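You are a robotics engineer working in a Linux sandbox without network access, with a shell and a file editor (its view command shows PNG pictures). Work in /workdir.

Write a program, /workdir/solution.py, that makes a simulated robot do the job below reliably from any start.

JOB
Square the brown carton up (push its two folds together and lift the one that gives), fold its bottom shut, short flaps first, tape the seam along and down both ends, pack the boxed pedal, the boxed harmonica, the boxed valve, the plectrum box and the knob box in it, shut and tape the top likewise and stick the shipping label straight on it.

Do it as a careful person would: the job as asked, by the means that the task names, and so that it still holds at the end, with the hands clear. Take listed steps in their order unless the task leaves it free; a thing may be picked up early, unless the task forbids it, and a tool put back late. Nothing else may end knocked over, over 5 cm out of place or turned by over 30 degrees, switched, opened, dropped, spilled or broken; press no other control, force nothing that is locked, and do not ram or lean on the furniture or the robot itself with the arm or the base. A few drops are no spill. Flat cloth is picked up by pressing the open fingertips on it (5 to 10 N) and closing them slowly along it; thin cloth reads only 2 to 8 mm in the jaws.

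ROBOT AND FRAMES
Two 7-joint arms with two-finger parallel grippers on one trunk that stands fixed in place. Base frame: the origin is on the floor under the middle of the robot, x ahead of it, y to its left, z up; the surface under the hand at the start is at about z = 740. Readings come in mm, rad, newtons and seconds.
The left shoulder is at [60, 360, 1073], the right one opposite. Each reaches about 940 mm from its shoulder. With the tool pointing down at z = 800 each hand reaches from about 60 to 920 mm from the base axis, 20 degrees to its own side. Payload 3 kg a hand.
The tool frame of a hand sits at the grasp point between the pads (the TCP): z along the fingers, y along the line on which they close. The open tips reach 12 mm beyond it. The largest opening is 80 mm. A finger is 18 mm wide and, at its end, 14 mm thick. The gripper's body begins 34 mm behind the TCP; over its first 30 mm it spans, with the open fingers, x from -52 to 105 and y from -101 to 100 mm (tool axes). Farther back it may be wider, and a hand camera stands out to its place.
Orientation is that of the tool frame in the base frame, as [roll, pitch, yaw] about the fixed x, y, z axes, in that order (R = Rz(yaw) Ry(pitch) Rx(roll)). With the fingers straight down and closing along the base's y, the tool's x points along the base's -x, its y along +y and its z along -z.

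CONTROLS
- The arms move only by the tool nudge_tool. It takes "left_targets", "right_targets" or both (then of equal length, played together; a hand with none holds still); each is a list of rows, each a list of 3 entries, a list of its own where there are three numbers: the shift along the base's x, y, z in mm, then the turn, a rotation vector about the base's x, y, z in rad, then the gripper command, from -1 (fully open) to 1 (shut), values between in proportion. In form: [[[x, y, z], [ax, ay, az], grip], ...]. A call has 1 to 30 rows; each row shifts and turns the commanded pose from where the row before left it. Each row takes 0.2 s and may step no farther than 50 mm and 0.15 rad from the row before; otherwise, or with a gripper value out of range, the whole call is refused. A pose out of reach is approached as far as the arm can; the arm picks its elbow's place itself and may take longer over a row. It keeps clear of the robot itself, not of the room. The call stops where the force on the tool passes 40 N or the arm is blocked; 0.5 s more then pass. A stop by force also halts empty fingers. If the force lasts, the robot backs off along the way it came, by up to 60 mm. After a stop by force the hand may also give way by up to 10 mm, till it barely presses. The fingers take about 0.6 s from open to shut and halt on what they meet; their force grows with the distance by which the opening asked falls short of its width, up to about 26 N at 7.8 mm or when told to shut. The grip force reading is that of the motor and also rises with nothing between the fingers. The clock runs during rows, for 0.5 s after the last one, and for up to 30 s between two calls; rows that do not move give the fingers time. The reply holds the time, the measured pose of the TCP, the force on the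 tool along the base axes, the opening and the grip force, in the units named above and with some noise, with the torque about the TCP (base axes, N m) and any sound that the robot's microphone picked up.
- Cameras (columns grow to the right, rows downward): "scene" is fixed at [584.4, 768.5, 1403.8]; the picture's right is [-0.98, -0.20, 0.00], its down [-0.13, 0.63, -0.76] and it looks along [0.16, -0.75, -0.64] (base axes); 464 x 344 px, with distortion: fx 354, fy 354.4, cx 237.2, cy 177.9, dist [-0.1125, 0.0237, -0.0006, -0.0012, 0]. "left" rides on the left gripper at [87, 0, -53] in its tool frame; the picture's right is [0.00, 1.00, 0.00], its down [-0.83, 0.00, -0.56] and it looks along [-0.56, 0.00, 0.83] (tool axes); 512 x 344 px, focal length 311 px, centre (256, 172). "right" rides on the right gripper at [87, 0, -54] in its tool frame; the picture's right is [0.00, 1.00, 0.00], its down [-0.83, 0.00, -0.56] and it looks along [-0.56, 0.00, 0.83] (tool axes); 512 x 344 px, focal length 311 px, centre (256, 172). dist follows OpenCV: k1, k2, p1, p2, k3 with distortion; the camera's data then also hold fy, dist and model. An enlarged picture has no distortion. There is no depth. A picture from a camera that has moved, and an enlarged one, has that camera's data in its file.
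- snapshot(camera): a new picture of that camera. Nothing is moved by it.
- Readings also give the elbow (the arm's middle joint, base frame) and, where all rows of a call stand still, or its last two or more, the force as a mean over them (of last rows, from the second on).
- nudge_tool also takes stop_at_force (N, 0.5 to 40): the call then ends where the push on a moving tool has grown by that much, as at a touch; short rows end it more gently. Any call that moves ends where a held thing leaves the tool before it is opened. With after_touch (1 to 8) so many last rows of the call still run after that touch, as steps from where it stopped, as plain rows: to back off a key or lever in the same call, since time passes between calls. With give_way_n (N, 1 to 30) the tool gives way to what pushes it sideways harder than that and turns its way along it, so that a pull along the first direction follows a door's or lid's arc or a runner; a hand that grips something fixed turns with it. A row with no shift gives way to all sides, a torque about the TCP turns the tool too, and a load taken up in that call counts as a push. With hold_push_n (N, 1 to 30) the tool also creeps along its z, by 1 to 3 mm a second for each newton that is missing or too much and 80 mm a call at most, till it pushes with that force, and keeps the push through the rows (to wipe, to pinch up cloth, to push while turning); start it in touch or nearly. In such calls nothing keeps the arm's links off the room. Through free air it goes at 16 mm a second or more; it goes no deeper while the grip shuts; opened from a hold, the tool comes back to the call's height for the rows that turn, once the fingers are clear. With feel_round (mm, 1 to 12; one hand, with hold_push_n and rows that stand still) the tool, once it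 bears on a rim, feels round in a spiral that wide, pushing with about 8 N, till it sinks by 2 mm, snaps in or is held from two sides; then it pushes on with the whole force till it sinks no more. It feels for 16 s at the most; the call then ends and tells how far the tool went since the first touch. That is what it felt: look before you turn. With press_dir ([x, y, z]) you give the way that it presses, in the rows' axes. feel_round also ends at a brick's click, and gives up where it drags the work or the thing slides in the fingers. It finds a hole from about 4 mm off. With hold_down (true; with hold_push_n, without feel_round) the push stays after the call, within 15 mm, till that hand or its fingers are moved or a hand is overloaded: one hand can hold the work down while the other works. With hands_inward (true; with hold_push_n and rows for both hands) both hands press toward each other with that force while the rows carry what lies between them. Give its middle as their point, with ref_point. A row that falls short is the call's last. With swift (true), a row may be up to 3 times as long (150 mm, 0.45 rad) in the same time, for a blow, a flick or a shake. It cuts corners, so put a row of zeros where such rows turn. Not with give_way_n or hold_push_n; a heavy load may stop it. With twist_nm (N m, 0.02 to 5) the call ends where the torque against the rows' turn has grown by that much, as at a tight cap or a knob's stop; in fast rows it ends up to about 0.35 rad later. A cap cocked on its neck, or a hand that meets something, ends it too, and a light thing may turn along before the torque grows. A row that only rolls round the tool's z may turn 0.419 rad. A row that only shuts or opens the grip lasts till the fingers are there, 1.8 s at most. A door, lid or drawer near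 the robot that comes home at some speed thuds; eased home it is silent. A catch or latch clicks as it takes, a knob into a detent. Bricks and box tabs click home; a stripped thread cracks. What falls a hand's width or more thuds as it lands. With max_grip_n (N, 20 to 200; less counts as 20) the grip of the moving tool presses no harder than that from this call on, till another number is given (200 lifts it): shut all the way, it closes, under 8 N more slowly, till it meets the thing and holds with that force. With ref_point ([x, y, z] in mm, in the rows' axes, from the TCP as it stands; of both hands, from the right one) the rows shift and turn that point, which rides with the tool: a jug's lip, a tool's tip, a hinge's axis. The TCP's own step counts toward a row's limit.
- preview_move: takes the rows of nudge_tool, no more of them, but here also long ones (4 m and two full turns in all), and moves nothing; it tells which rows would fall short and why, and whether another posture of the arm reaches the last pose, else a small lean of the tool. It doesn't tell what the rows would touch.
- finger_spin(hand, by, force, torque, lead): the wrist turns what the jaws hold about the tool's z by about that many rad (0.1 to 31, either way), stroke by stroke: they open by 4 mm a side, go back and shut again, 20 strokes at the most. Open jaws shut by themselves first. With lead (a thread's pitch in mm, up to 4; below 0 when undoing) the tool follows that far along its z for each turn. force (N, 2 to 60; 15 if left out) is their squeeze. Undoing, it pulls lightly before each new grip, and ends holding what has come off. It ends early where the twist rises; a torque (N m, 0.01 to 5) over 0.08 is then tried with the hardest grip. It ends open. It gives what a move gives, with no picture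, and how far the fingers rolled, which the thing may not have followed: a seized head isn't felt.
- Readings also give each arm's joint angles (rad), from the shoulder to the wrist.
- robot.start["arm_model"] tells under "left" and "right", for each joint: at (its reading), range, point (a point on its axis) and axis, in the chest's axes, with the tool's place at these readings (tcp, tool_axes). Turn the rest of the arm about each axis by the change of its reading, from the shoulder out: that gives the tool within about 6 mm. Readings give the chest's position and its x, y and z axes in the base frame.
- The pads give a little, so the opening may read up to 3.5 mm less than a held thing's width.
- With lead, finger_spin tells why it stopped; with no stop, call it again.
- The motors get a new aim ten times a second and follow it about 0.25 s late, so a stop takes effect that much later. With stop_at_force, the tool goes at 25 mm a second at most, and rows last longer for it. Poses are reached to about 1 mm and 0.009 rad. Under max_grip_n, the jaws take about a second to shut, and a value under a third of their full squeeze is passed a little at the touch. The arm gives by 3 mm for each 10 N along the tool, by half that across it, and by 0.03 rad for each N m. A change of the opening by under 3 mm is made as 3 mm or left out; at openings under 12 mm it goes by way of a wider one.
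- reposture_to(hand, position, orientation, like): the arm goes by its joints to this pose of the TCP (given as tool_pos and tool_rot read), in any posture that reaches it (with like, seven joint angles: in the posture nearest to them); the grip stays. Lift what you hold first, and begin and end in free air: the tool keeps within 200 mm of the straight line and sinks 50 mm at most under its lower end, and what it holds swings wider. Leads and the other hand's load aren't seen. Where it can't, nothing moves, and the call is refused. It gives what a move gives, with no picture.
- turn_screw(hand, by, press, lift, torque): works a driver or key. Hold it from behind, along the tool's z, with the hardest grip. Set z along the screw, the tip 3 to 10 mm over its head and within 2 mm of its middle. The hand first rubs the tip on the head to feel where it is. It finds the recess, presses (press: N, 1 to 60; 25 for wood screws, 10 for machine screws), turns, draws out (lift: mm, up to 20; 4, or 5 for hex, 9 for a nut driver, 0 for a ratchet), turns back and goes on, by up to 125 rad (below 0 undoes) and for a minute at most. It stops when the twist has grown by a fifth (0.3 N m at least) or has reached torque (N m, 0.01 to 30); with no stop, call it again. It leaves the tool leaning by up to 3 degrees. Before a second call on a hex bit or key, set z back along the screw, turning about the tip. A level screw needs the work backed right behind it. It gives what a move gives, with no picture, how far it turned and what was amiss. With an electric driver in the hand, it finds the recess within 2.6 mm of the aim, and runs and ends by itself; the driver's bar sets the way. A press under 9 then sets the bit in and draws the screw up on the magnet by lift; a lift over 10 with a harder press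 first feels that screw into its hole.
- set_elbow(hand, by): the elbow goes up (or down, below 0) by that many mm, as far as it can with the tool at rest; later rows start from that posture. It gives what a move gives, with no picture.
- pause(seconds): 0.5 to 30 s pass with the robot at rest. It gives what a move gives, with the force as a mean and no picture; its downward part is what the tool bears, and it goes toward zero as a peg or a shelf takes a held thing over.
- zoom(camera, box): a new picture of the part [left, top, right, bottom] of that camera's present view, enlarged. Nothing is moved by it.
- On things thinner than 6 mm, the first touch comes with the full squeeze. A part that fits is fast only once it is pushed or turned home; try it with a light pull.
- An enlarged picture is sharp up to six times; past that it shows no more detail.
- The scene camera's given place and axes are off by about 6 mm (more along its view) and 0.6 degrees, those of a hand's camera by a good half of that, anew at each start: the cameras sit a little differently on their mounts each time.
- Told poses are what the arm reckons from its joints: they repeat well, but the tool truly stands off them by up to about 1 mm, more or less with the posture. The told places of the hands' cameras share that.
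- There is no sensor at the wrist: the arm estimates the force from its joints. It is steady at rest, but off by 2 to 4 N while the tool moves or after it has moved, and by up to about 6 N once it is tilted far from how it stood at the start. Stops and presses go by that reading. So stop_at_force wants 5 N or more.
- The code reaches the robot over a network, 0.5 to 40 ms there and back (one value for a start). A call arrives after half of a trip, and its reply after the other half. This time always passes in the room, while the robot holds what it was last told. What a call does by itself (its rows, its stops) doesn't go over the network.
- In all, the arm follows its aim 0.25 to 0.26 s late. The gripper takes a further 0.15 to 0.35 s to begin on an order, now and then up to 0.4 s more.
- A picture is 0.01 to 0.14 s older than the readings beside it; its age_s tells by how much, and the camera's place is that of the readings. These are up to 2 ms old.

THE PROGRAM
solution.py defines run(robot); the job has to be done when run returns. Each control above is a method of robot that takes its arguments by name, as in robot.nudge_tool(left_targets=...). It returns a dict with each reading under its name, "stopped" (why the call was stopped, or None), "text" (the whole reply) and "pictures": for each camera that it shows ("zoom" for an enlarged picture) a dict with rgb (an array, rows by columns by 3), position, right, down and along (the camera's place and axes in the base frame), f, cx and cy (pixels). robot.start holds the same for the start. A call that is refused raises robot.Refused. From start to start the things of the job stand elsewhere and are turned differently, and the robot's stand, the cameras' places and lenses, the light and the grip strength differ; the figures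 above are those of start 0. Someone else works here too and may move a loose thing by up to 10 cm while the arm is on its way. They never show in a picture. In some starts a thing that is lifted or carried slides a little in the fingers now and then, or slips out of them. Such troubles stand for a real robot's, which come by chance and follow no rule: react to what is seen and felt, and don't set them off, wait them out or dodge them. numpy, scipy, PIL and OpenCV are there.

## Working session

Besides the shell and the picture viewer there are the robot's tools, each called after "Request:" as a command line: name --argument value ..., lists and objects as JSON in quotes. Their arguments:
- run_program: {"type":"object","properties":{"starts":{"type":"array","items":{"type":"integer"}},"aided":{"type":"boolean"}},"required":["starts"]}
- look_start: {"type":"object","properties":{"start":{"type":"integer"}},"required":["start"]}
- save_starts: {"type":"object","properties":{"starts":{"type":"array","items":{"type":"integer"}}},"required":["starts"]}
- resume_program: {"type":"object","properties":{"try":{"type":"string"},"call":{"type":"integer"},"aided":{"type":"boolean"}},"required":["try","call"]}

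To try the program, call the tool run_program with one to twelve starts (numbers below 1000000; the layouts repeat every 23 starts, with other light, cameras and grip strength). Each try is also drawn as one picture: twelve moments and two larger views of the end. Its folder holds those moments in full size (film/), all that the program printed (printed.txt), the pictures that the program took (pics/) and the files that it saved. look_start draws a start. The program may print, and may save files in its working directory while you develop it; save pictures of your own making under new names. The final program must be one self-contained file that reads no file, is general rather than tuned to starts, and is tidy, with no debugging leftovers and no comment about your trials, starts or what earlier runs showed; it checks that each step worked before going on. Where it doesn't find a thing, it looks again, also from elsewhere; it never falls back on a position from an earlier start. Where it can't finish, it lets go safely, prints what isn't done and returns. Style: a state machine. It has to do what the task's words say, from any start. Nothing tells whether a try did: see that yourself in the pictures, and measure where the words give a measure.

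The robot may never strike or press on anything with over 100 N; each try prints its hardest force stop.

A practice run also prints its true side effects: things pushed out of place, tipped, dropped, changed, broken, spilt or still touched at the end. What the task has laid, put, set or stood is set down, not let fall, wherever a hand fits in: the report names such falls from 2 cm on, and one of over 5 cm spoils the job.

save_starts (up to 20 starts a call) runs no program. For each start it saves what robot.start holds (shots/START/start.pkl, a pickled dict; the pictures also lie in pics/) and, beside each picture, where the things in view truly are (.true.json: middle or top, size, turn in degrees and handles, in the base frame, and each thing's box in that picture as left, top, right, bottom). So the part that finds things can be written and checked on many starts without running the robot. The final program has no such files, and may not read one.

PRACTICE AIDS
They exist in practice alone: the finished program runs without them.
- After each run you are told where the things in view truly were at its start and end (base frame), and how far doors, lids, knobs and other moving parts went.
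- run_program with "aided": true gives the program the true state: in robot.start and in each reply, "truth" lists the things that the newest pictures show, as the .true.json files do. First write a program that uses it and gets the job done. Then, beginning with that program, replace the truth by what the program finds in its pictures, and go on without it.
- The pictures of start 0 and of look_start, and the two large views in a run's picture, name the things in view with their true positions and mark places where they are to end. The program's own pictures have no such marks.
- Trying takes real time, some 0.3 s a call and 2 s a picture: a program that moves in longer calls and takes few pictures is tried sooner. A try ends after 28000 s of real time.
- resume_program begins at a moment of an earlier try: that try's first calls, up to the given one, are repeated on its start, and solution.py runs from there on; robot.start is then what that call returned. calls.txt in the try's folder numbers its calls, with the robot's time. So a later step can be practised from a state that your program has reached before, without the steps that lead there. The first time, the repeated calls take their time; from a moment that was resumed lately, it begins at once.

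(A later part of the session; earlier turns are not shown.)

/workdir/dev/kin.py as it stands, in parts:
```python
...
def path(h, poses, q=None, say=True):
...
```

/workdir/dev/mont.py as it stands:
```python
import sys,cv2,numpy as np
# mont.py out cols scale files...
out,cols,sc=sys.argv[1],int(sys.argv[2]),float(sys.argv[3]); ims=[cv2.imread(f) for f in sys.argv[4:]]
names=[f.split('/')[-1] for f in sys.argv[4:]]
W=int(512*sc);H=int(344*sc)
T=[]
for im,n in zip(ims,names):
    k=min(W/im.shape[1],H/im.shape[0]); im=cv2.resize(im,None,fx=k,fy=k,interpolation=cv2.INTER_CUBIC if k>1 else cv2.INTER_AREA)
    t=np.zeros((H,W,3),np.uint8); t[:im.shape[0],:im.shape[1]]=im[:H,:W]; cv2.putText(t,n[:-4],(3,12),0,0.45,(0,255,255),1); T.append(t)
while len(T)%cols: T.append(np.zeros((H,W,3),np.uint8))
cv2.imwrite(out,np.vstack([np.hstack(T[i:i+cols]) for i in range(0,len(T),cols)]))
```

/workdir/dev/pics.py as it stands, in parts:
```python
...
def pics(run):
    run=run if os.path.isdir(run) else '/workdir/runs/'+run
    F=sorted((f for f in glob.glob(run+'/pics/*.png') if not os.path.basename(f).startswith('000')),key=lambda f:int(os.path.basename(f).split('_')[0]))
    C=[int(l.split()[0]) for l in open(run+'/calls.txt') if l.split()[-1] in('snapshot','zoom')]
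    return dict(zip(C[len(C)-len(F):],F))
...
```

```bash
cd /workdir && sed -n 260,499p src/p4_things.py; cat dev/tail2.py; cat dev/b.py
```

```text
        def misses(values):
            for view in views:
                view.remount(values[3:])
            pixels = [view.project(placed(corners, values[:3])) for view in views]
            return np.r_[np.ravel(np.subtract(pixels, seen)), values[3:6] / 4, values[6:] / 0.25]

        values = least_squares(misses, np.r_[flat, np.zeros(6)]).x
        if np.abs(misses(values)).max() > 4:
            raise Setback("the flat carton moved between two pictures")
        self.mount[hand] = values[3:]
        spots = placed(vec(*itertools.product(range(-40, 41, 5), range(-120, 121, 5), [750])), flat)
        self.brown[hand] = np.median(views[0].sample(views[0].channels, views[0].project(spots)), axis=0)[1:] / 2
        return values[:3]

    def board(self, flat):
        """Pose of the board with the goods, to the left of the flat carton, and of the table's corner beside it."""
        rim = np.vstack([rectangle(155, 85, 749, 50), rectangle(151, 81, 749, 50)])
        edges = cut_up([((0, -4, TABLE), (0, -250, TABLE)), ((190, 0, TABLE), (4, 0, TABLE))], 25)
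        inward = 7 * np.cross(Z, unit(edges[:, 1] - edges[:, 0]))
        corners = vec(*itertools.product(flat[0] - np.arange(40, 330, 4), flat[1] + np.arange(330, 590, 4), [0]))
        for bearing, distance in ((0, 430), (0, 520), (90, 520)):
            view = self.look("left", vec(flat[0], flat[1] + 330, TABLE), distance, 14, bearing, -90)
            warmth = cv2.blur(view.channels[..., 1:].sum(-1), (5, 5))       # the table is browner than the floor
            inner, outer = (view.project(corners[:, None] + edges.mean(1) + side * inward) for side in (1, -1))
            steps = np.clip(view.sample(warmth, inner) - view.sample(warmth, outer), -0.3, 0.3)
            rough = corners[(steps * view.shows(inner) * view.shows(outer)).sum(1).argmax()]
            corner, backing = self.fit([view], edges, search(view, edges, rough, 9, 2)[1])
            board, support = self.fit([view], rim, search(view, rim, corner + vec(205, -140, 0), 55, 20, 4, 12)[1])
            if min(support, backing) > 0.4:
                return board, corner
        raise Setback("the goods board is not to be seen near the table's corner")

    def gun(self, guess):
        """Pose of the tape gun, which has to lie on its side."""
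        for aside, distance in ((0, 330), (0, 480), (180, 480), (-120, 480)):
            view = self.look("right", vec(guess[0] - 40, guess[1] + aside, 780), distance, 12, 0, 90)
            for hull in self.patches("right", view, "red"):
                spots = view.on_level(hull[:, 0], 794)[:, :2].astype(np.float32)
                (x, y), radius = cv2.minEnclosingCircle(spots)
                if 28 < radius < 48 and cv2.contourArea(spots) > 2.2 * radius ** 2:
                    pose, support = self.fit([view], GUN_OUTLINE, search(view, GUN_OUTLINE, vec(x, y, 0), 6, 180)[1])
                    if support > 0.6:
                        return vec(pose[0], pose[1], wrapped(pose[2], 360))
        raise Setback("the tape gun is not to be seen lying on the table")

    def gun_lies_at(self, pose):
        """Whether the right camera, from where it is, shows the gun's hub in its place."""
        view = self.snap("right")
        hub = view.project(placed(circle(0, 0, 794, 36.5, 16)[:, 0], pose))
        return any(overlap(hull, hub) > 0.6 for hull in self.patches("right", view, "red"))

    def label(self, guess, distance):
        """Pose of the label on its feeder; its free end points back along its x."""
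        for further, bearing in ((0, 40), (100, 0), (200, 80)):
            view = self.look("right", vec(*guess[:2], LABEL_LEVEL), distance + further, 18, bearing, 90)
            pose, support = fit_label(view, LABEL_LEVEL, vec(guess[0], guess[1], 0), 140, 50)
            if support > 0.55:
                return pose
        raise Setback("the label is not to be seen on its feeder")

    def stuck_label(self, carton):
        """Pose of the label on the shut carton."""
        guess = vec(*carton.point(0, LABEL_ASIDE, 0)[:2], carton.yaw)
        for tilt, bearing in ((10, 90), (30, 0)):
            view = self.look("left", vec(*guess[:2], carton.rim), 280, tilt, bearing, -90)
            pose, support = fit_label(view, carton.rim + 2, guess, 48, 25)
            if support > 0.55:
                return pose
        raise Setback("the label is not to be seen on the carton")

    def carton(self, guess):
        """The opened carton, with the angles of its flaps and corners."""
        middle = vec(guess.x, guess.y, 830 if guess.stance == "lying" else guess.rim - 20)
        found, guesses = [], [guess]
        if min(guess.flaps[2:]) > 30:       # the long flaps are folded, and the tape may or may not hold them
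            guesses.append(replace(guess, flaps=AJAR if guess.shut else SHUT))
        for distance, bearing, reach, turn in ((380, 40, 21, 6), (450, 10, 120, 30), (420, 70, 120, 90)):
            views = [self.look("left", middle, distance, 10, 90, -90),
                     self.look("left", middle, distance, 45, bearing, -bearing)]
            carton, support = max((fit_carton(views, trial, reach, turn) for trial in guesses), key=lambda fit: fit[1])
            again = any(np.allclose(other, (carton.x, carton.y, 2 * carton.yaw), atol=5) for other in found)
            if support > (0.38 if again else 0.55):
                return carton
            found.append((carton.x, carton.y, 2 * carton.yaw))
            if guess.stance == "lying":
                guesses = [replace(guess, skew=skew) for skew in (0, 30, 62)]
        raise Setback("the carton is not to be seen as it should stand")

    def goods(self, item, places):
        """The block that an item fills; it is looked for at each of the places in turn."""
        for place, tilt in itertools.chain(zip(places, itertools.repeat(18)), zip(places, itertools.repeat(50))):
            first = self.look("left", place, 380, tilt, 0, 0)
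            for hull in self.likely(first, item, place):
                spot = first.on_level(hull[:, 0].mean(0), place[2])
                second = self.look("left", spot, 230 if spot[2] < 775 else 260, 18, 90, -90)
                for other in self.likely(second, item, spot):
                    block = fit_goods([first, second], [hull, other], item, spot)
                    if block:
                        return block
        raise Setback(f"the {item.name} is not to be seen")

    def lies_at(self, item, block):
        """Whether the left camera, from where it is, shows an item in its place."""
        view = self.snap("left")
        corners = view.project(block.corners())
        return any(overlap(hull, pixels) > 0.7 for hull in self.patches("left", view, item.colour)
                   for pixels in (corners, corners[1::2]))

    def likely(self, view, item, place):
        """Up to two patches that have an item's colour and about its size, the nearest to the place first."""
        found = []
        for hull in self.patches("left", view, item.colour):
            spots = view.on_level(hull[:, 0], place[2]).astype(np.float32)
            if 0.3 < cv2.contourArea(spots[:, :2].copy()) / (item.size[0] * item.size[1]) < 3.5:
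                found.append((math.dist(spots.mean(0), place), hull))
        return [hull for _, hull in sorted(found, key=lambda entry: entry[0])[:2]]

    def tape_cover(self, carton):
        """The shares of the seam, and of the way down the near and the far end, that show tape."""
        def share(view, spots):
            """The tape is yellower than the card; that step is looked for along its left edge."""
            across = view.project(spots[:, None] + np.arange(54, -12, -2)[:, None] * carton.left)
            tint = view.sample(cv2.blur(view.channels[..., 2], (3, 3)) / 2, across)
            steps = max((tint[:, k + 9:k + 17].mean(1) - tint[:, k:k + 8].mean(1) for k in range(16)), key=np.median)
            return float(np.mean(np.abs(steps) > 0.05))

        above = self.look("left", carton.point(40, 0, 0), 330, 40, 0, 0)
        beyond = self.look("left", carton.point(-113, 0, -25), 260, 62, 125, -125)
        return (share(above, np.linspace(carton.point(-108, 0, 2), carton.point(108, 0, 2), 36)),
                share(above, np.linspace(carton.point(113.5, 0, -12), carton.point(113.5, 0, -44), 9)),
                share(beyond, np.linspace(carton.point(-113.5, 0, -12), carton.point(-113.5, 0, -44), 9)))


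def fit_label(view, level, guess, reach, turn):
    """Pose of the label and the support for it. Being bright, it may look a little larger than it is."""
    def strokes(values):
        return [view.project(placed(rectangle(57, 38, level, 25) * (1 + vec(1 / 57, 1 / 38, 0) * values[3]), values))]

    rough = search(view, rectangle(57, 38, level, 25), guess, reach, turn, 4, 12)[1]
    values, support = adjust([view], strokes, np.r_[rough, 0], vec(4, 4, 2, 1))
    return values[:3], support


def fit_carton(views, guess, reach, turn):
    """The carton as two pictures show it, and the support for that."""
    def visible(view, carton, parts=slice(None)):
        blocks = carton.blocks()
        pieces = np.vstack([block.pieces() for block in blocks[parts]])
        return pieces, in_sight(pieces, blocks, view.eye)

    def evidence(carton, parts=slice(None)):
        total = 0
        for view in views[carton.stance == "lying":]:       # from above, a lying carton shows little of its walls
            pieces, sight = visible(view, carton, parts)
            strokes = view.project(pieces)
            sight &= view.shows(strokes).all(-1)
            total += np.log((view.contrast(strokes, 1.2) + 0.008) / 0.03)[sight].sum()
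        return total

    def with_flap(carton, index, angle):
        return replace(carton, flaps=carton.flaps[:index] + (angle,) + carton.flaps[index + 1:])

    def slid(carton, view, reach, turn):
        pieces, sight = visible(view, carton)
        pieces = placed(pieces[sight] - vec(carton.x, carton.y, 0), (0, 0, -carton.yaw))
        x, y, yaw = search(view, pieces[::1 if reach < 30 else 2], vec(carton.x, carton.y, carton.yaw), reach, turn,
                           3 if reach < 30 else 6)[1]
        return replace(carton, x=x, y=y, yaw=yaw)

    def sheared(carton, skew, face):
        """The lying carton with another skew; what lies face over its middle stays in place."""
        x, y, _ = carton.point(0, face * (sind(skew) - sind(carton.skew)), 0)
        return replace(carton, x=x, y=y, skew=skew)

    def bent(carton):
        if carton.stance == "lying":
            return max((sheared(carton, round(carton.skew) + change, face)
                        for change in range(-20, 21, 2) for face in (0, 76.75)),
                       key=lambda trial: evidence(trial) - surprise(trial))
        for index in () if guess.shut else (2, 3, 0, 1):
            carton = max((with_flap(carton, index, angle) for angle in np.arange(-75, 100, 2.5)),
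                         key=lambda trial: evidence(trial, slice(index, index + 1)) - surprise(trial))
        return carton

    def surprise(carton):
        changes = np.r_[np.subtract(carton.flaps, guess.flaps), 4 * (carton.skew - guess.skew)]
        return 2 * np.sqrt(np.maximum(np.abs(changes) - 12, 0)).sum()

    carton = max((bent(slid(guess, view, reach, turn)) for view in views), key=lambda trial: evidence(trial) - surprise(trial))
    carton = bent(slid(carton, views[0], 6, 2))
    sights = [visible(view, carton)[1] for view in views]

    def carton_at(values):
        flaps = guess.flaps if guess.shut or guess.stance == "lying" else tuple(values[3:7])
        return Carton(*values[:3], carton.stance, flaps, values[7])

    def strokes(values):
        pieces = np.vstack([block.pieces() for block in carton_at(values).blocks()])
        return [view.project(pieces[sight]) for view, sight in zip(views, sights)]

    values, support = adjust(views, strokes, vec(carton.x, carton.y, carton.yaw, *carton.flaps, carton.skew),
                             vec(3, 3, 1, 3, 3, 3, 3, 2), (2, 1.5))
    return carton_at(values), support


def fit_goods(views, hulls, item, place):
    """The block that a patch in each of two pictures shows, or None where the two disagree."""
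    ways = vec(*((cosd(angle), sind(angle)) for angle in range(0, 360, 10))).T
    extents = np.hstack([(hull[:, 0] @ ways).max(0) + 0.5 for hull in hulls])
    spots = views[-1].on_level(hulls[-1][:, 0], place[2])[:, :2].astype(np.float32)
    (x, y), sides, yaw = cv2.minAreaRect(spots)
    yaw += 90 * (sides[0] < sides[1])

    def block_at(values, size):
        return Block(values[:3], Rotation.from_euler("xyz", values[3:6], degrees=True).as_matrix(), size)

    def misses(values, size):
        """A patch holds the lit top and may hold the shaded sides; blur swells it by the last of the values."""
        reach = np.hstack([view.project(block_at(values, size).corners()) @ ways for view in views]) + values[6]
        top, whole = reach[1::2].max(0), reach.max(0)
        return np.r_[extents - np.clip(extents, top, whole), 0.05 * (extents - top), values[3:5], values[6]]

    def refined(size):
        fit = min((least_squares(misses, vec(x, y, place[2], 0, 0, yaw + aside, 0), args=(size,), loss="soft_l1")
                   for aside in (0, 90)), key=lambda trial: trial.cost)
        lid = rectangle(size[0] / 2, size[1] / 2, size[2] / 2, max(size) / 5)

        def strokes(values):
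            block, swollen = block_at(values, size), lid * (1 + values[6] * vec(2, 2, 0) / size)
            return [view.project(block.centre + swollen @ block.axes.T) for view in views]

        values, support = adjust(views, strokes, np.r_[fit.x[:6], 0], vec(2, 2, 2, 0.2, 0.2, 2, 0.25), (3, 2))
        values[6] = fit.x[6]
        unusual = 0.1 * (size != item.size) + 0.01 * math.hypot(*values[3:5])
        return support - np.abs(misses(values, size)).mean() / 2 - unusual, block_at(values, size)

    long, wide, high = item.size
    score, block = max(map(refined, {(long, wide, high), (long, high, wide), (wide, high, long)}),
                       key=lambda entry: entry[0])
    return block if score > 0 else None


# ---- development only
import sys, time
np.set_printoptions(precision=4, suppress=True, linewidth=100000)
array = np.array
class Spy:
    def __init__(s, robot):
        s.r = robot; s.start = robot.start; s.Refused = robot.Refused; s.n = 0; s.truth = {}; s.known = {}; s.pics = []; s.t = 0; s.trace = open('trace.txt', 'w')
    def __getattr__(s, name):
        def call(**kw):
            rep = getattr(s.r, name)(**kw); s.n += 1; s.t = rep.get('time_s', s.t)
            if name == 'snapshot':
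                s.pics.append((s.n, kw['camera']))
                for t in rep.get('truth') or []: s.truth[t['name']] = s.known[t['name']] = t
            fr = sys._getframe(1)
            while fr and not isinstance(fr.f_locals.get('self'), Job): fr = fr.f_back
            hands = [h for h in SIDE if h + '_targets' in kw] or list(SIDE)
            extra = [l for l in rep['text'].split('\n') if l.split(':')[0] not in rep and l.strip()]
            if 'left_tool_pos' in rep and name != 'snapshot':
                print(s.n + BASE, '%.0fs' % s.t, fr and '%s:%d' % (fr.f_code.co_name, fr.f_lineno - OFFSET), name[:3], *['%s%s F%s o%.1f g%.0f q%s' % (h[0], np.round(rep[h + '_tool_pos']).astype(int), np.round(rep[h + '_force']).astype(int), rep[h + '_opening'], rep[h + '_finger_force'], np.round(rep[h + '_joint angles'], 2)) for h in hands], (rep['stopped'] or '')[:100], *[l[:200] for l in extra], file=s.trace, flush=True)
            return rep
        return call
def fmt(v): return ','.join('%.0f' % x if abs(x) >= 10 else '%.1f' % x for x in np.ravel(v))
def true_of(spy, name, args, got):
    T = spy.truth; c = T.get('brown carton')
    if name in ('flat', 'calibrate') and c: return vec(*placed(vec(0, -75, 0), (*c['centre'][:2], c['yaw'] + 90))[:2], c['yaw'] + 90)
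    if name == 'gun' and 'red tape gun' in T: g = T['red tape gun']; return vec(*placed(vec(35, 11, 0), (*g['centre'][:2], g['yaw']))[:2], g['yaw'])
    if name in ('label', 'stuck_label') and 'shipping label' in T: g = T['shipping label']; return vec(*g['centre'][:2], wrapped(g['yaw'] + 90, 180))
    if name == 'board' and 'goods board' in T: g = T['goods board']; return vec(*g['centre'][:2], wrapped(g['yaw'] + 90, 180))
    if name == 'goods' and args[0].name in T: g = T[args[0].name]; return Block(vec(*g['centre']), rot(Z, g['yaw']) @ rot(X, g['tilt'] if g['tilt'] < 30 else 0), args[0].size)
    if name == 'carton' and c:
        k = args[0]; p = vec(*c['centre'])
        if k.stance == 'lying':
            w = [T[n]['now'] for n in ('brown carton left wall',) if n in T] + [180 - T[n]['now'] for n in ('brown carton back wall',) if n in T]
            k = replace(k, yaw=wrapped(c['yaw'] + 90, 180), skew=90 - w[0] if w else k.skew); p = p - 76.75 * sind(k.skew) * k.left
            return replace(k, x=p[0], y=p[1])
        k = replace(k, yaw=k.yaw + wrapped(c['yaw'] - k.yaw, 180)); p = p + k.left * 76.7 * np.sign((k.point(0, 0, 0) - p) @ k.left); k = replace(k, x=p[0], y=p[1]); fl = list(k.flaps)
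        for n, t in T.items():
            if 'flap' in n and abs(t['pivot'][2] - k.rim) < 20:
                d = vec(*t['pivot']) - k.point(0, 0, 0); a = vec(*t['axis'])
                fl[(0 if d @ k.near > 0 else 1) if abs(a @ k.left) > .7 else (2 if d @ k.left > 0 else 3)] = t['now']
        return replace(k, flaps=tuple(fl))
def numbers(v):
    if isinstance(v, tuple) and len(v) == 2: v = v[0]
    if isinstance(v, Carton): return vec(v.x, v.y, v.yaw, *(v.flaps if v.stance != 'lying' else ()), v.skew)
    if isinstance(v, Block): return vec(*v.centre, wrapped(math.degrees(math.atan2(v.axes[1, 0], v.axes[0, 0])), 180), math.degrees(math.acos(min(1, v.axes[2, 2]))))
    return np.ravel(np.array(v, float))
def watch(name):
    inner = getattr(Eyes, name)
    def outer(self, *args):
        spy = self.arms.robot; spy.truth = {}; spy.pics = []; t0 = time.process_time(); before = {k: v.copy() for k, v in self.mount.items()}; got = trouble = None
        try: got = inner(self, *args)
        except Setback as e: trouble = e
        truth = true_of(spy, name, args, got); bad = got is None; text = 'FAIL' if bad else fmt(numbers(got))
        if truth is not None:
            if got is not None:
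                err = numbers(got) - numbers(truth)
                if name == 'goods': err[3] = wrapped(err[3], 180)
                bad = np.abs(err).max() > 6; text += ' err ' + fmt(err) if np.abs(err).max() > 2.5 else ''
            else: text += ' true ' + fmt(numbers(truth))
        if name == 'board' and got: text += ' corner ' + fmt(got[1])
        if name not in ('lies_at', 'gun_lies_at') or not got: print('     see', name, args[0].name if 'goods' in name else '', text, 'BAD' * int(bad), '#%d' % (spy.pics[0][0] + BASE) if spy.pics else '', 'x%d' % len(spy.pics), file=LOG, flush=True)
        if name != 'table_edge': print(repr(dict(name=name, args=args, pics=spy.pics, mount=before, brown=self.brown, truth=truth, cpu=time.process_time() - t0)).replace('\n', ''), file=VLOG, flush=True)
        if CHEAT and truth is not None and name in ('carton', 'goods', 'stuck_label') and bad: return truth
        if CHEAT and name == 'tape_cover': return 1, 1, 1
        if CHEAT and name.endswith('lies_at'): return True
        if trouble: raise trouble
        return got
    setattr(Eyes, name, outer)
for _n in ('flat', 'calibrate', 'board', 'gun', 'label', 'carton', 'goods', 'tape_cover', 'stuck_label', 'lies_at', 'gun_lies_at'): watch(_n)
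STATES = 'survey align square overbend stand turn turn_upright spread_long spread_short fold_short fold_long tidy_gun take_gun tape return_gun check_tape pick stow put_back take_label stick_label press_label'.split()
class Stop(Exception): pass
def log_state(name):
    inner = getattr(Job, name)
    @functools.wraps(inner)
    def outer(self):
        spy = self.arms.robot
        if name in STOP or spy.n > LIMIT: raise Stop
        print('[%d] %.0fs %s' % (spy.n + BASE, spy.t, name), file=LOG, flush=True)
        d = {k: v for k, v in vars(self).items() if k not in ('arms', 'eyes', 'recover', 'survey')}
        print(repr((spy.n + BASE, name, d, self.eyes.mount, self.eyes.brown, self.arms.aim)).replace('\n', ''), file=SLOG, flush=True)
        return inner(self)
    setattr(Job, name, outer)
for _n in STATES:
    if hasattr(Job, _n): log_state(_n)
def run(robot):
    global VLOG, SLOG, LOG
    LOG = open('log.txt', 'w')
    VLOG, SLOG = open('vision.txt', 'w'), open('states.txt', 'w')
    job = Job(Spy(robot))
    if RESUME:
        _, name, d, job.eyes.mount, job.eyes.brown, job.arms.aim = eval(RESUME); vars(job).update(d); first = [getattr(job, GOTO or name)]; survey = job.survey
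        job.survey = lambda: first.pop() if first else survey(); job.survey.__name__ = 'survey'
    inner = job.recover
    def recover(state):
        print('SETBACK [%d] %s: %s' % (job.arms.robot.n + BASE, state.__name__, sys.exc_info()[1]), file=LOG, flush=True)
        if ONCE: raise Stop
        return inner(state)
    job.recover = recover
    try: job.run()
    except Stop: print('stopped for development')
"""b.py final | [cheat] [stop=a,b] [resume=runs/x:call] [goto=state] [limit=n]"""
import sys, glob, py_compile
A=dict((a.split('=')+[1])[:2] for a in sys.argv[1:]); parts=[open(f).read().rstrip('\n')+'\n' for f in sorted(glob.glob('/workdir/src/p*.py'))]
s='\n\n'.join(parts); off=s[:s.index(parts[-1])].count('\n')
if 'final' not in A:
    res,base=None,0
    if 'resume' in A:
        r,base=A['resume'].split(':'); base=int(base); res=[l for l in open(f'/workdir/{r}/states.txt') if l.startswith('(%d,'%base)][-1].strip(); import re; res=re.sub(r", 'recover': <[^}]*>",'',res).replace('float32','np.float32').replace('np.np.','np.')
    s+='\nONCE=%r'%('once' in A)
    s+='\nCHEAT=%r; STOP=%r; RESUME=%r; BASE=%d; GOTO=%r; LIMIT=%d; OFFSET=%d\n'%('cheat' in A,A.get('stop','').split(','),res,base,A.get('goto'),int(A.get('limit',1200)),off)+open('/workdir/dev/tail2.py').read()
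if 'exp' in A: s+=open(A['exp']).read()
open('/workdir/solution.py','w').write(s); py_compile.compile('/workdir/solution.py',doraise=True)
```

```bash
cd /workdir && cat dev/pics.py; ls runs | tail -30; cat tmp/g1.py
```

```text
"""pictures of a run by call number: pics(run) -> {call: path}; CLI: pics.py run cols scale call call ... -> tmp/m.png"""
import glob, sys, os, json, numpy as np
from PIL import Image
def pics(run):
    run=run if os.path.isdir(run) else '/workdir/runs/'+run
    F=sorted((f for f in glob.glob(run+'/pics/*.png') if not os.path.basename(f).startswith('000')),key=lambda f:int(os.path.basename(f).split('_')[0]))
    C=[int(l.split()[0]) for l in open(run+'/calls.txt') if l.split()[-1] in('snapshot','zoom')]
    return dict(zip(C[len(C)-len(F):],F))
def load(path):
    d={k:np.array(v) if isinstance(v,list) else v for k,v in json.load(open(path[:-3]+'json')).items()}; d['rgb']=np.array(Image.open(path).convert('RGB')); return d
if __name__=='__main__':
    P=pics(sys.argv[1]); os.system('rm -f /workdir/tmp/m.png; python3 /workdir/dev/mont.py /workdir/tmp/m.png %s %s '%tuple(sys.argv[2:4])+' '.join(P[int(c)] for c in sys.argv[4:]))
062_start7
063_start10
064_start10
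065_start10
066_start10
067_start12
068_start11
068_start15
068_start16
068_start17
068_start18
068_start2
068_start20
068_start22
068_start3
068_start5
068_start8
068_start9
069_start23
069_start24
069_start27
069_start29
069_start30
069_start33
069_start35
069_start36
069_start37
069_start39
069_start42
069_start44
import sys; sys.argv=['x']
exec(open('/workdir/dev/replay.py').read().split("if __name__")[0])
from PIL import Image
def ortho(v,z,cx,cy,yaw,flip,s=3):
    xs=np.arange(-210,140,1/s); ys=np.arange(80,-95,-1/s)
    G=np.stack(np.meshgrid(xs,ys),-1); P=np.concatenate([G*[1,flip],np.full(G.shape[:2]+(1,),z)],-1)
    px=v.project(placed(P,(cx,cy,yaw))).astype(np.float32)
    im=cv2.remap(v.picture['rgb'],px,None,cv2.INTER_CUBIC); im=np.clip(im*1.6,0,255).astype(np.uint8)
    for x in range(-200,140,20): cv2.line(im,(int((x+210)*s),0),(int((x+210)*s),8),(255,255,255)); cv2.putText(im,str(x),(int((x+210)*s)-12,22),0,.35,(255,255,0))
    for y in range(-80,81,20): cv2.line(im,(0,int((80-y)*s)),(8,int((80-y)*s)),(255,255,255)); cv2.putText(im,str(y),(10,int((80-y)*s)+4),0,.35,(255,255,0))
    cv2.circle(im,(210*s,80*s),55*s,(0,255,0))
    return im
out=[]
for e,E in entries('069_start30',['gun']):
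    if e['call']==350:
        v=E.snap('right'); print(e['truth'],v.eye)
        c=placed(vec(35,-11,0),(685,-266,33)); out.append(ortho(v,792,c[0],c[1],33,-1))
    if e['call']==323:
        v=E.snap('right'); t=e['truth']; out.append(ortho(v,743,t[0],t[1],t[2],1))
Image.fromarray(np.vstack(out)).save('/workdir/tmp/m.png')
```

```bash
cd /workdir && python3 - <<'E'
import sys; sys.path.insert(0,'dev')
from pics import *
L=[]
for r,a,b in (('069_start30',350,359),('069_start37',374,383),('068_start9',228,237),('062_start7',588,597)):
    P=pics(r); c=[k for k in P if a<=k<=b][:3]; print(r,c); L+=[P[k] for k in c]
os.system('python3 dev/mont.py tmp/m.png 3 1 '+' '.join(L))
E
cat dev/replay.py
```

```text
069_start30 [350, 353, 356]
069_start37 [374, 377, 380]
068_start9 [228, 231, 234]
062_start7 [588, 591, 594]
"""replay.py name[,name] runglob [firstcall] : rerun vision offline"""
import glob, sys, time, os
sys.path.insert(0,'/workdir/dev'); from pics import pics, load
for f in sorted(glob.glob('/workdir/src/p*.py')): exec(compile(open(f).read(),f,'exec'))
array=np.array; float32=np.float32; np.set_printoptions(precision=1,suppress=True,linewidth=200)
src=open('/workdir/dev/tail2.py').read(); exec(src[src.index('def fmt'):src.index('def true_of')]); exec(src[src.index('def numbers'):src.index('def watch')])
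class Out(Exception): pass
class Rep(Eyes):
    def look(s,hand,*a): return s.snap(hand)
    def snap(s,hand):
        if not s.files: raise Out
        s.used+=1; return View(load(s.files.pop(0)),s.mount[hand])
def entries(pattern,names):
    for run in sorted(glob.glob('/workdir/runs/'+pattern)):
        if not os.path.exists(run+'/vision.txt'): continue
        P=pics(run); base=int(open(run+'/states.txt').read()[1:].split(',')[0])
        for l in open(run+'/vision.txt'):
            e=eval(l)
            if e['name'] in names and e['pics']:
                E=Rep(None); E.mount=e['mount']; E.brown=e['brown']; E.files=[P[c+base] for c,_ in e['pics'] if c+base in P]; E.used=0; e['run']=os.path.basename(run); e['call']=e['pics'][0][0]+base
                yield e,E
if __name__=='__main__':
    for e,E in entries(sys.argv[2],sys.argv[1].split(',')):
        if len(sys.argv)>3 and str(e['call']) not in sys.argv[3:]: continue
        t=time.process_time()
        try: got=getattr(E,e['name'])(*e['args']); r=numbers(got)
        except (Out,Setback): got=r=None
        err=None if r is None or e['truth'] is None else r-numbers(e['truth'])
        if err is not None and e['name']=='goods': err[3]=wrapped(err[3],180)
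        if err is None or np.abs(err).max()>float(os.environ.get('TOL',0)) or E.used>2:
            print(e['run'],e['call'],e['name'],getattr(e['args'][0],'name',getattr(e['args'][0],'stance','')),'FAIL' if r is None else fmt(r),'' if err is None else 'err '+fmt(err),fmt(got[1]) if e['name']=='board' and got else '','pics',E.used,'%.1fs'%(time.process_time()-t),flush=True)
```

View /workdir/tmp/m.png

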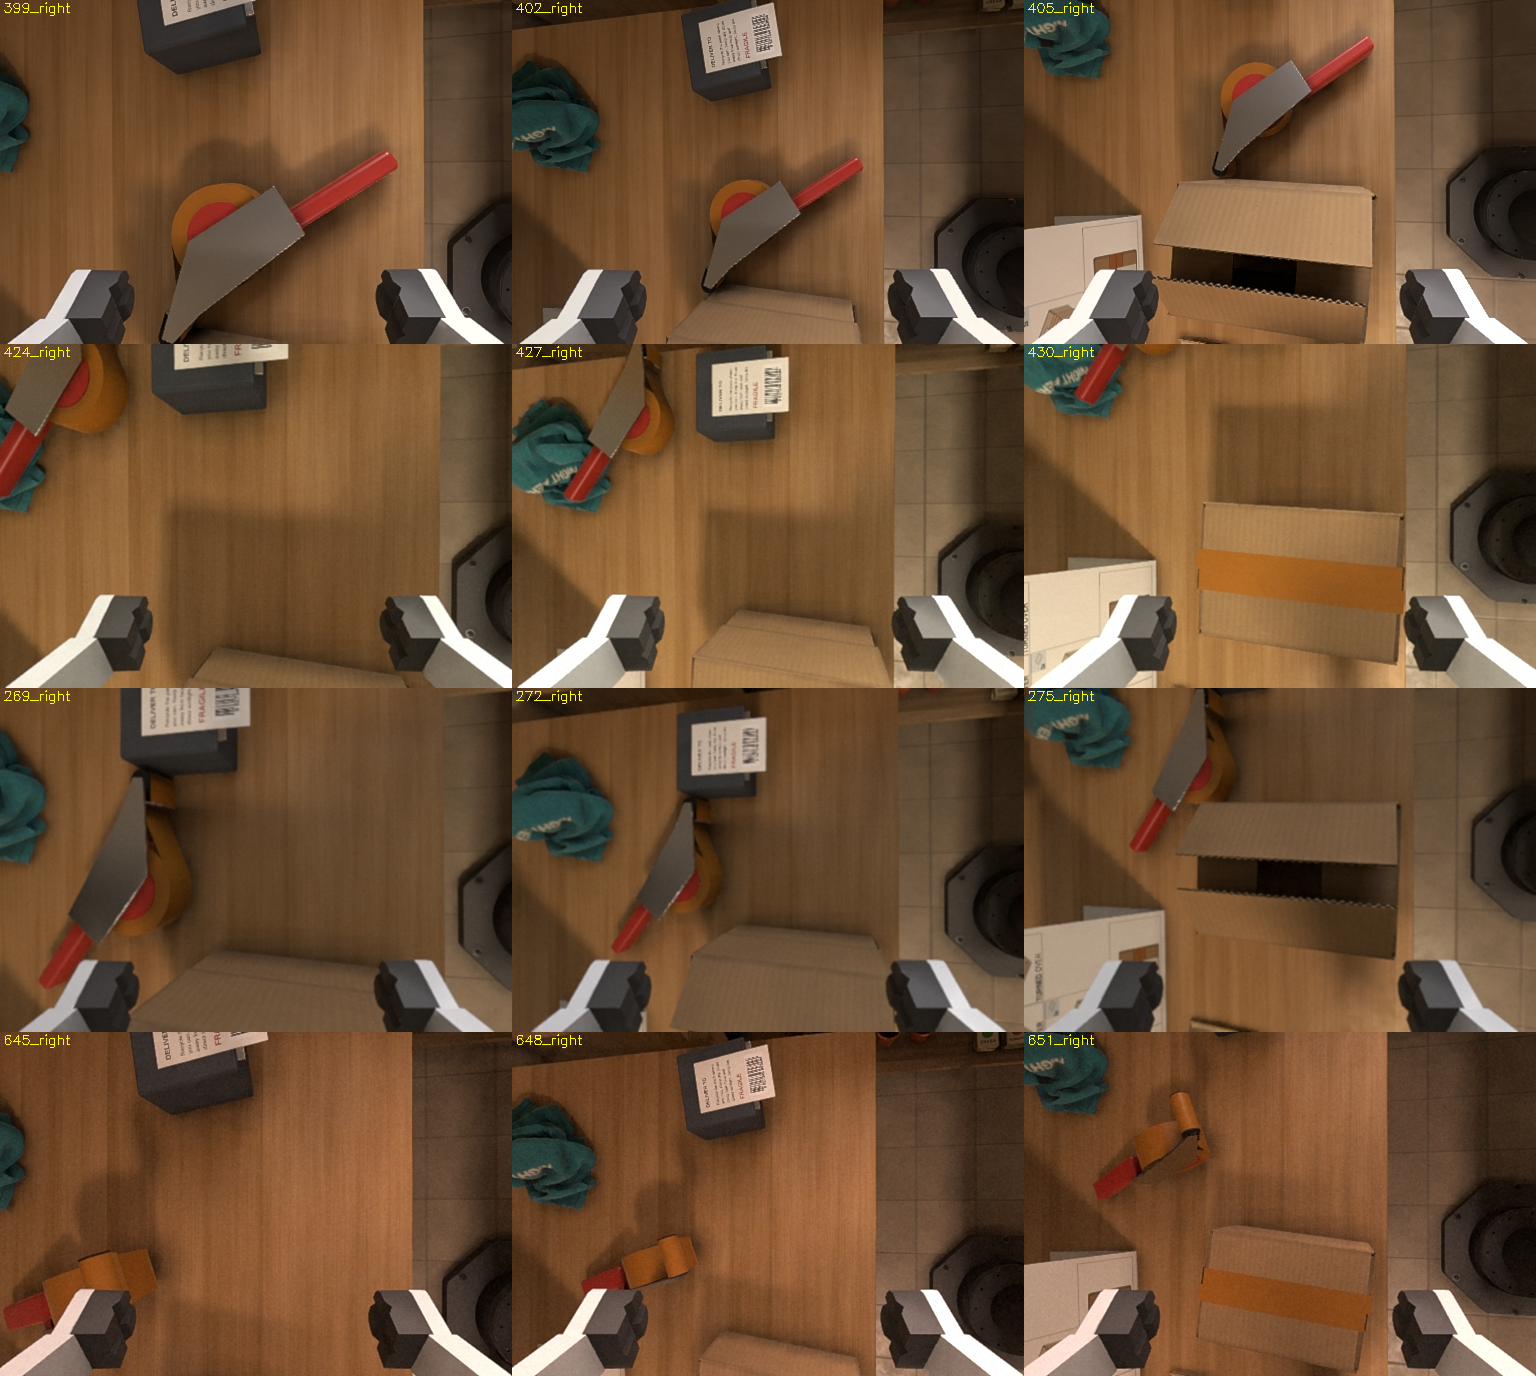

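```bash
cd /workdir && grep -H "left the tool" runs/06[0-9]*/trace.txt | grep -E "tape:|return_gun|tidy_gun|release_gun|feel|grasp" | sed 's/runs\///; s/\/trace.txt//' | cut -c1-230; echo; for r in runs/069_start3[07] runs/068_start9; do grep -n -B3 -A6 "SETBACK.*\(tape\|gun\)" $r/log.txt | cut -c1-170 | head -60; done
```

```text
062_start21:247 585s release_gun:492 nud r[ 683 -406  937] F[-2  1 -2] o0.0 q[ 0.24  0.31 -0.31  2.16  0.19  0.39 -0.09] stopped in row 6 (right hand): the held thing left the tool; the commanded pose is now the measured 
062_start7:584 1292s return_gun:594 nud r[ 696 -283 1125] F[3 1 2] o0.0 q[-0.4   0.31  0.26  1.8   1.23  1.41  1.07] stopped in row 11 (right hand): the held thing left the tool; the commanded pose is now the measured
068_start9:206 528s tape:579 nud r[ 761 -171  991] F[-1 -1  3] o0.0 g27 q[-0.66  0.87  0.92  1.66  0.86  0.83  0.92] stopped in row 19 (right hand): the held thing left the tool; the commanded pose is now the measured
069_start27:96 229s grasp_gun:501 nud r[ 674 -196  773] F[-2 -1 -1] o28.3 g1 q[ 0.27  0.7   0.01  1.91 -0.86  0.48  1.09] stopped in row 4 (right hand): the held thing left the tool; the commanded pose is now the measured 
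069_start30:335 764s tape:578 nud r[ 749 -225  984] F[2 2 0] o0.0 g27 q[-0.58  0.77  0.72  1.58  0.71  1.07  0.77] stopped in row 20 (right hand): the held thing left the tool; the commanded pose is now the measured
069_start36:92 209s grasp_gun:502 nud r[ 749 -350  769] F[0 3 0] o28.1 g1 q[ 0.19  0.81 -0.19  1.79 -0.53  0.31  0.54] stopped in row 7 (right hand): the held thing left the tool; the commanded pose is now the measured 
069_start37:211 514s tape:578 nud r[ 702 -192  949] F[ 0  1 -1] o0.0 g35 q[-0.18  0.51  0.35  1.78  0.63  0.93  0.46] stopped in row 12 (right hand): the held thing left the tool; the commanded pose is now the measured
069_start37:265 627s tape:578 nud r[ 672 -278  846] F[ 0  0 -2] o0.0 g35 q[-0.37  0.54  0.47  2.11 -0.52  0.34  0.58] stopped in row 5 (right hand): the held thing left the tool; the commanded pose is now the measured 
069_start37:356 805s return_gun:617 nud r[ 689 -198 1139] F[ 0  0 -1] o0.0 g35 q[-1.1   0.62  1.32  1.9   0.84  0.92  1.09] stopped in row 9 (right hand): the held thing left the tool; the commanded pose is now the measured 

36-     see carton  659,-14,-3.7,85,88,46,35,-1.4 err -2.7,-1.0,0.3,-6.9,0.9,-1.9,0.3,-0.0 BAD #205 x2
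37-     see gun  723,-320,7.4  #212 x2
38-[223] 539s tape
39:SETBACK [281] tape: the roller does not meet the carton
40-[285] 651s return_gun
41-[293] 672s check_tape
42-     see carton  674,-49,-4.1,77,90,51,52,0.6 err 0.9,-1.6,-0.1,-14,1.7,-0.3,0.1,2.0 BAD #296 x4
43-[305] 690s tidy_gun
44-     see gun  727,-320,6.7  #309 x2
45-[312] 709s take_gun
46-     see carton  674,-49,-3.8,82,89,51,52,1.0 err 0.9,-1.1,0.2,-9.8,0.8,-0.9,0.2,0.4 BAD #316 x2
47-     see gun  726,-320,6.7  #323 x1
48-[331] 750s tape
49:SETBACK [335] tape: stopped in row 20 (right hand): the held thing left the tool; the commanded pose is now the measured one
50-[340] 774s check_tape
51-     see carton  673,-47,-3.5,82,88,51,53,1.4 err 2.1,-1.1,-0.5,-9.3,-0.0,-1.0,0.4,0.4 BAD #343 x2
52-[346] 782s tidy_gun
53-     see gun  FAIL true 708,-238,33 BAD #350 x4
54:SETBACK [359] tidy_gun: the tape gun is not to be seen lying on the table
55-[360] 805s tidy_gun
56-     see gun  FAIL true 708,-238,33 BAD #363 x4
57:SETBACK [372] tidy_gun: the tape gun is not to be seen lying on the table
58-[373] 821s tidy_gun
59-     see gun  FAIL true 708,-238,33 BAD #376 x4
60:SETBACK [385] tidy_gun: the tape gun is not to be seen lying on the table
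61-[386] 838s tidy_gun
62-     see gun  FAIL true 708,-238,33 BAD #389 x4
63:SETBACK [398] tidy_gun: the tape gun is not to be seen lying on the table
64-[399] 856s tidy_gun
65-     see gun  FAIL true 708,-238,33 BAD #402 x4
66:SETBACK [411] tidy_gun: the tape gun is not to be seen lying on the table
67-[412] 873s tidy_gun
68-     see gun  FAIL true 708,-238,33 BAD #415 x4
69:SETBACK [424] tidy_gun: the tape gun is not to be seen lying on the table
70-[425] 889s tidy_gun
71-     see gun  FAIL true 708,-238,33 BAD #428 x4
72:SETBACK [437] tidy_gun: the tape gun is not to be seen lying on the table
36-     see carton  662,-16,-4.9,89,89,48,42,-1.8  #192 x2
37-     see gun  741,-276,-0.5  #199 x1
38-[207] 502s tape
39:SETBACK [211] tape: stopped in row 12 (right hand): the held thing left the tool; the commanded pose is now the measured one
40-[215] 523s check_tape
41-     see carton  660,-15,-4.4,90,88,51,51,-1.6  #218 x2
42-[221] 531s tidy_gun
43-     see gun  705,-179,-1.5  #225 x1
44-[238] 573s tidy_gun
45-     see gun  741,-271,0.1  #241 x1
--
47-     see carton  660,-15,-4.5,90,91,52,51,-1.7  #245 x2
48-     see gun  741,-271,-0.1  #253 x1
49-[261] 617s tape
50:SETBACK [265] tape: stopped in row 5 (right hand): the held thing left the tool; the commanded pose is now the measured one
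51-[270] 637s check_tape
52-     see carton  658,-15,-4.2,90,88,52,52,-1.5  #273 x2
53-[276] 644s tidy_gun
54-     see gun  741,-269,-1.1  #280 x1
55-[280] 654s take_gun
56-     see carton  658,-14,-4.2,80,90,52,52,-1.3 err -1.9,0.1,0.8,-10,1.4,0.1,0.6,0.2 BAD #284 x2
57-     see gun  741,-269,-1.0  #291 x1
58-[299] 691s tape
59-[355] 802s return_gun
60:SETBACK [356] return_gun: stopped in row 9 (right hand): the held thing left the tool; the commanded pose is now the measured one
61-[358] 813s check_tape
62-     see carton  660,-15,-3.4,90,90,90,90,-1.2  #361 x2
63-     see tape_cover  1.0,1.0,1.0  #367 x2
64-[370] 836s tidy_gun
65-     see gun  FAIL BAD #374 x4
66:SETBACK [383] tidy_gun: the tape gun is not to be seen lying on the table
67-[384] 856s tidy_gun
68-     see gun  FAIL BAD #387 x4
69:SETBACK [396] tidy_gun: the tape gun is not to be seen lying on the table
70-[397] 872s tidy_gun
71-     see gun  FAIL BAD #400 x4
72:SETBACK [409] tidy_gun: the tape gun is not to be seen lying on the table
73-[410] 888s tidy_gun
74-     see gun  FAIL BAD #413 x4
75:SETBACK [422] tidy_gun: the tape gun is not to be seen lying on the table
76-[423] 904s tidy_gun
77-     see gun  FAIL BAD #426 x4
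78:SETBACK [435] tidy_gun: the tape gun is not to be seen lying on the table
79-[436] 921s tidy_gun
80-     see gun  FAIL BAD #439 x4
81:SETBACK [448] tidy_gun: the tape gun is not to be seen lying on the table
82-[449] 937s tidy_gun
83-     see gun  FAIL BAD #452 x4
84:SETBACK [461] tidy_gun: the tape gun is not to be seen lying on the table
85-[462] 953s tidy_gun
86-     see gun  FAIL BAD #465 x4
87:SETBACK [474] tidy_gun: the tape gun is not to be seen lying on the table
88-[475] 972s turn_upright
89-     see carton  660,-15,-3.3,90,90,90,90,-1.3  #478 x2
90-[497] 1033s turn
91-     see carton  659,-18,-7.6,0.5,0.2,0.3,0.9,0.8  #501 x2
92-[504] 1046s spread_long
93-     see carton  660,-18,-7.6,0.3,0.2,0.3,0.8,1.3  #507 x2
--
132-[749] 1546s take_gun
34-     see carton  661,14,-5.3,92,89,44,43,-2.2  #187 x2
35-     see gun  742,-170,-10  #194 x1
36-[202] 514s tape
37:SETBACK [206] tape: stopped in row 19 (right hand): the held thing left the tool; the commanded pose is now the measured one
38-[211] 538s check_tape
39-     see carton  661,18,-2.9,90,90,90,90,-1.1 err -1.2,0.2,0.1,-1.9,2.2,38,39,1.0 BAD #214 x2
40-     see tape_cover  0.0,0.0,0.0  #220 x2
41-[223] 556s tidy_gun
42-     see gun  FAIL BAD #228 x4
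43:SETBACK [237] tidy_gun: the tape gun is not to be seen lying on the table
44-[238] 579s tidy_gun
45-     see gun  FAIL BAD #241 x4
46:SETBACK [250] tidy_gun: the tape gun is not to be seen lying on the table
47-[251] 596s tidy_gun
48-     see gun  FAIL BAD #254 x4
49:SETBACK [263] tidy_gun: the tape gun is not to be seen lying on the table
50-[264] 614s tidy_gun
51-     see gun  FAIL BAD #267 x4
52:SETBACK [276] tidy_gun: the tape gun is not to be seen lying on the table
53-[277] 631s tidy_gun
54-     see gun  FAIL BAD #280 x4
55:SETBACK [289] tidy_gun: the tape gun is not to be seen lying on the table
56-[290] 648s tidy_gun
57-     see gun  FAIL BAD #293 x4
58:SETBACK [302] tidy_gun: the tape gun is not to be seen lying on the table
59-[303] 664s tidy_gun
60-     see gun  FAIL BAD #306 x4
61:SETBACK [315] tidy_gun: the tape gun is not to be seen lying on the table
62-[316] 680s tidy_gun
63-     see gun  FAIL BAD #319 x4
64:SETBACK [328] tidy_gun: the tape gun is not to be seen lying on the table
```

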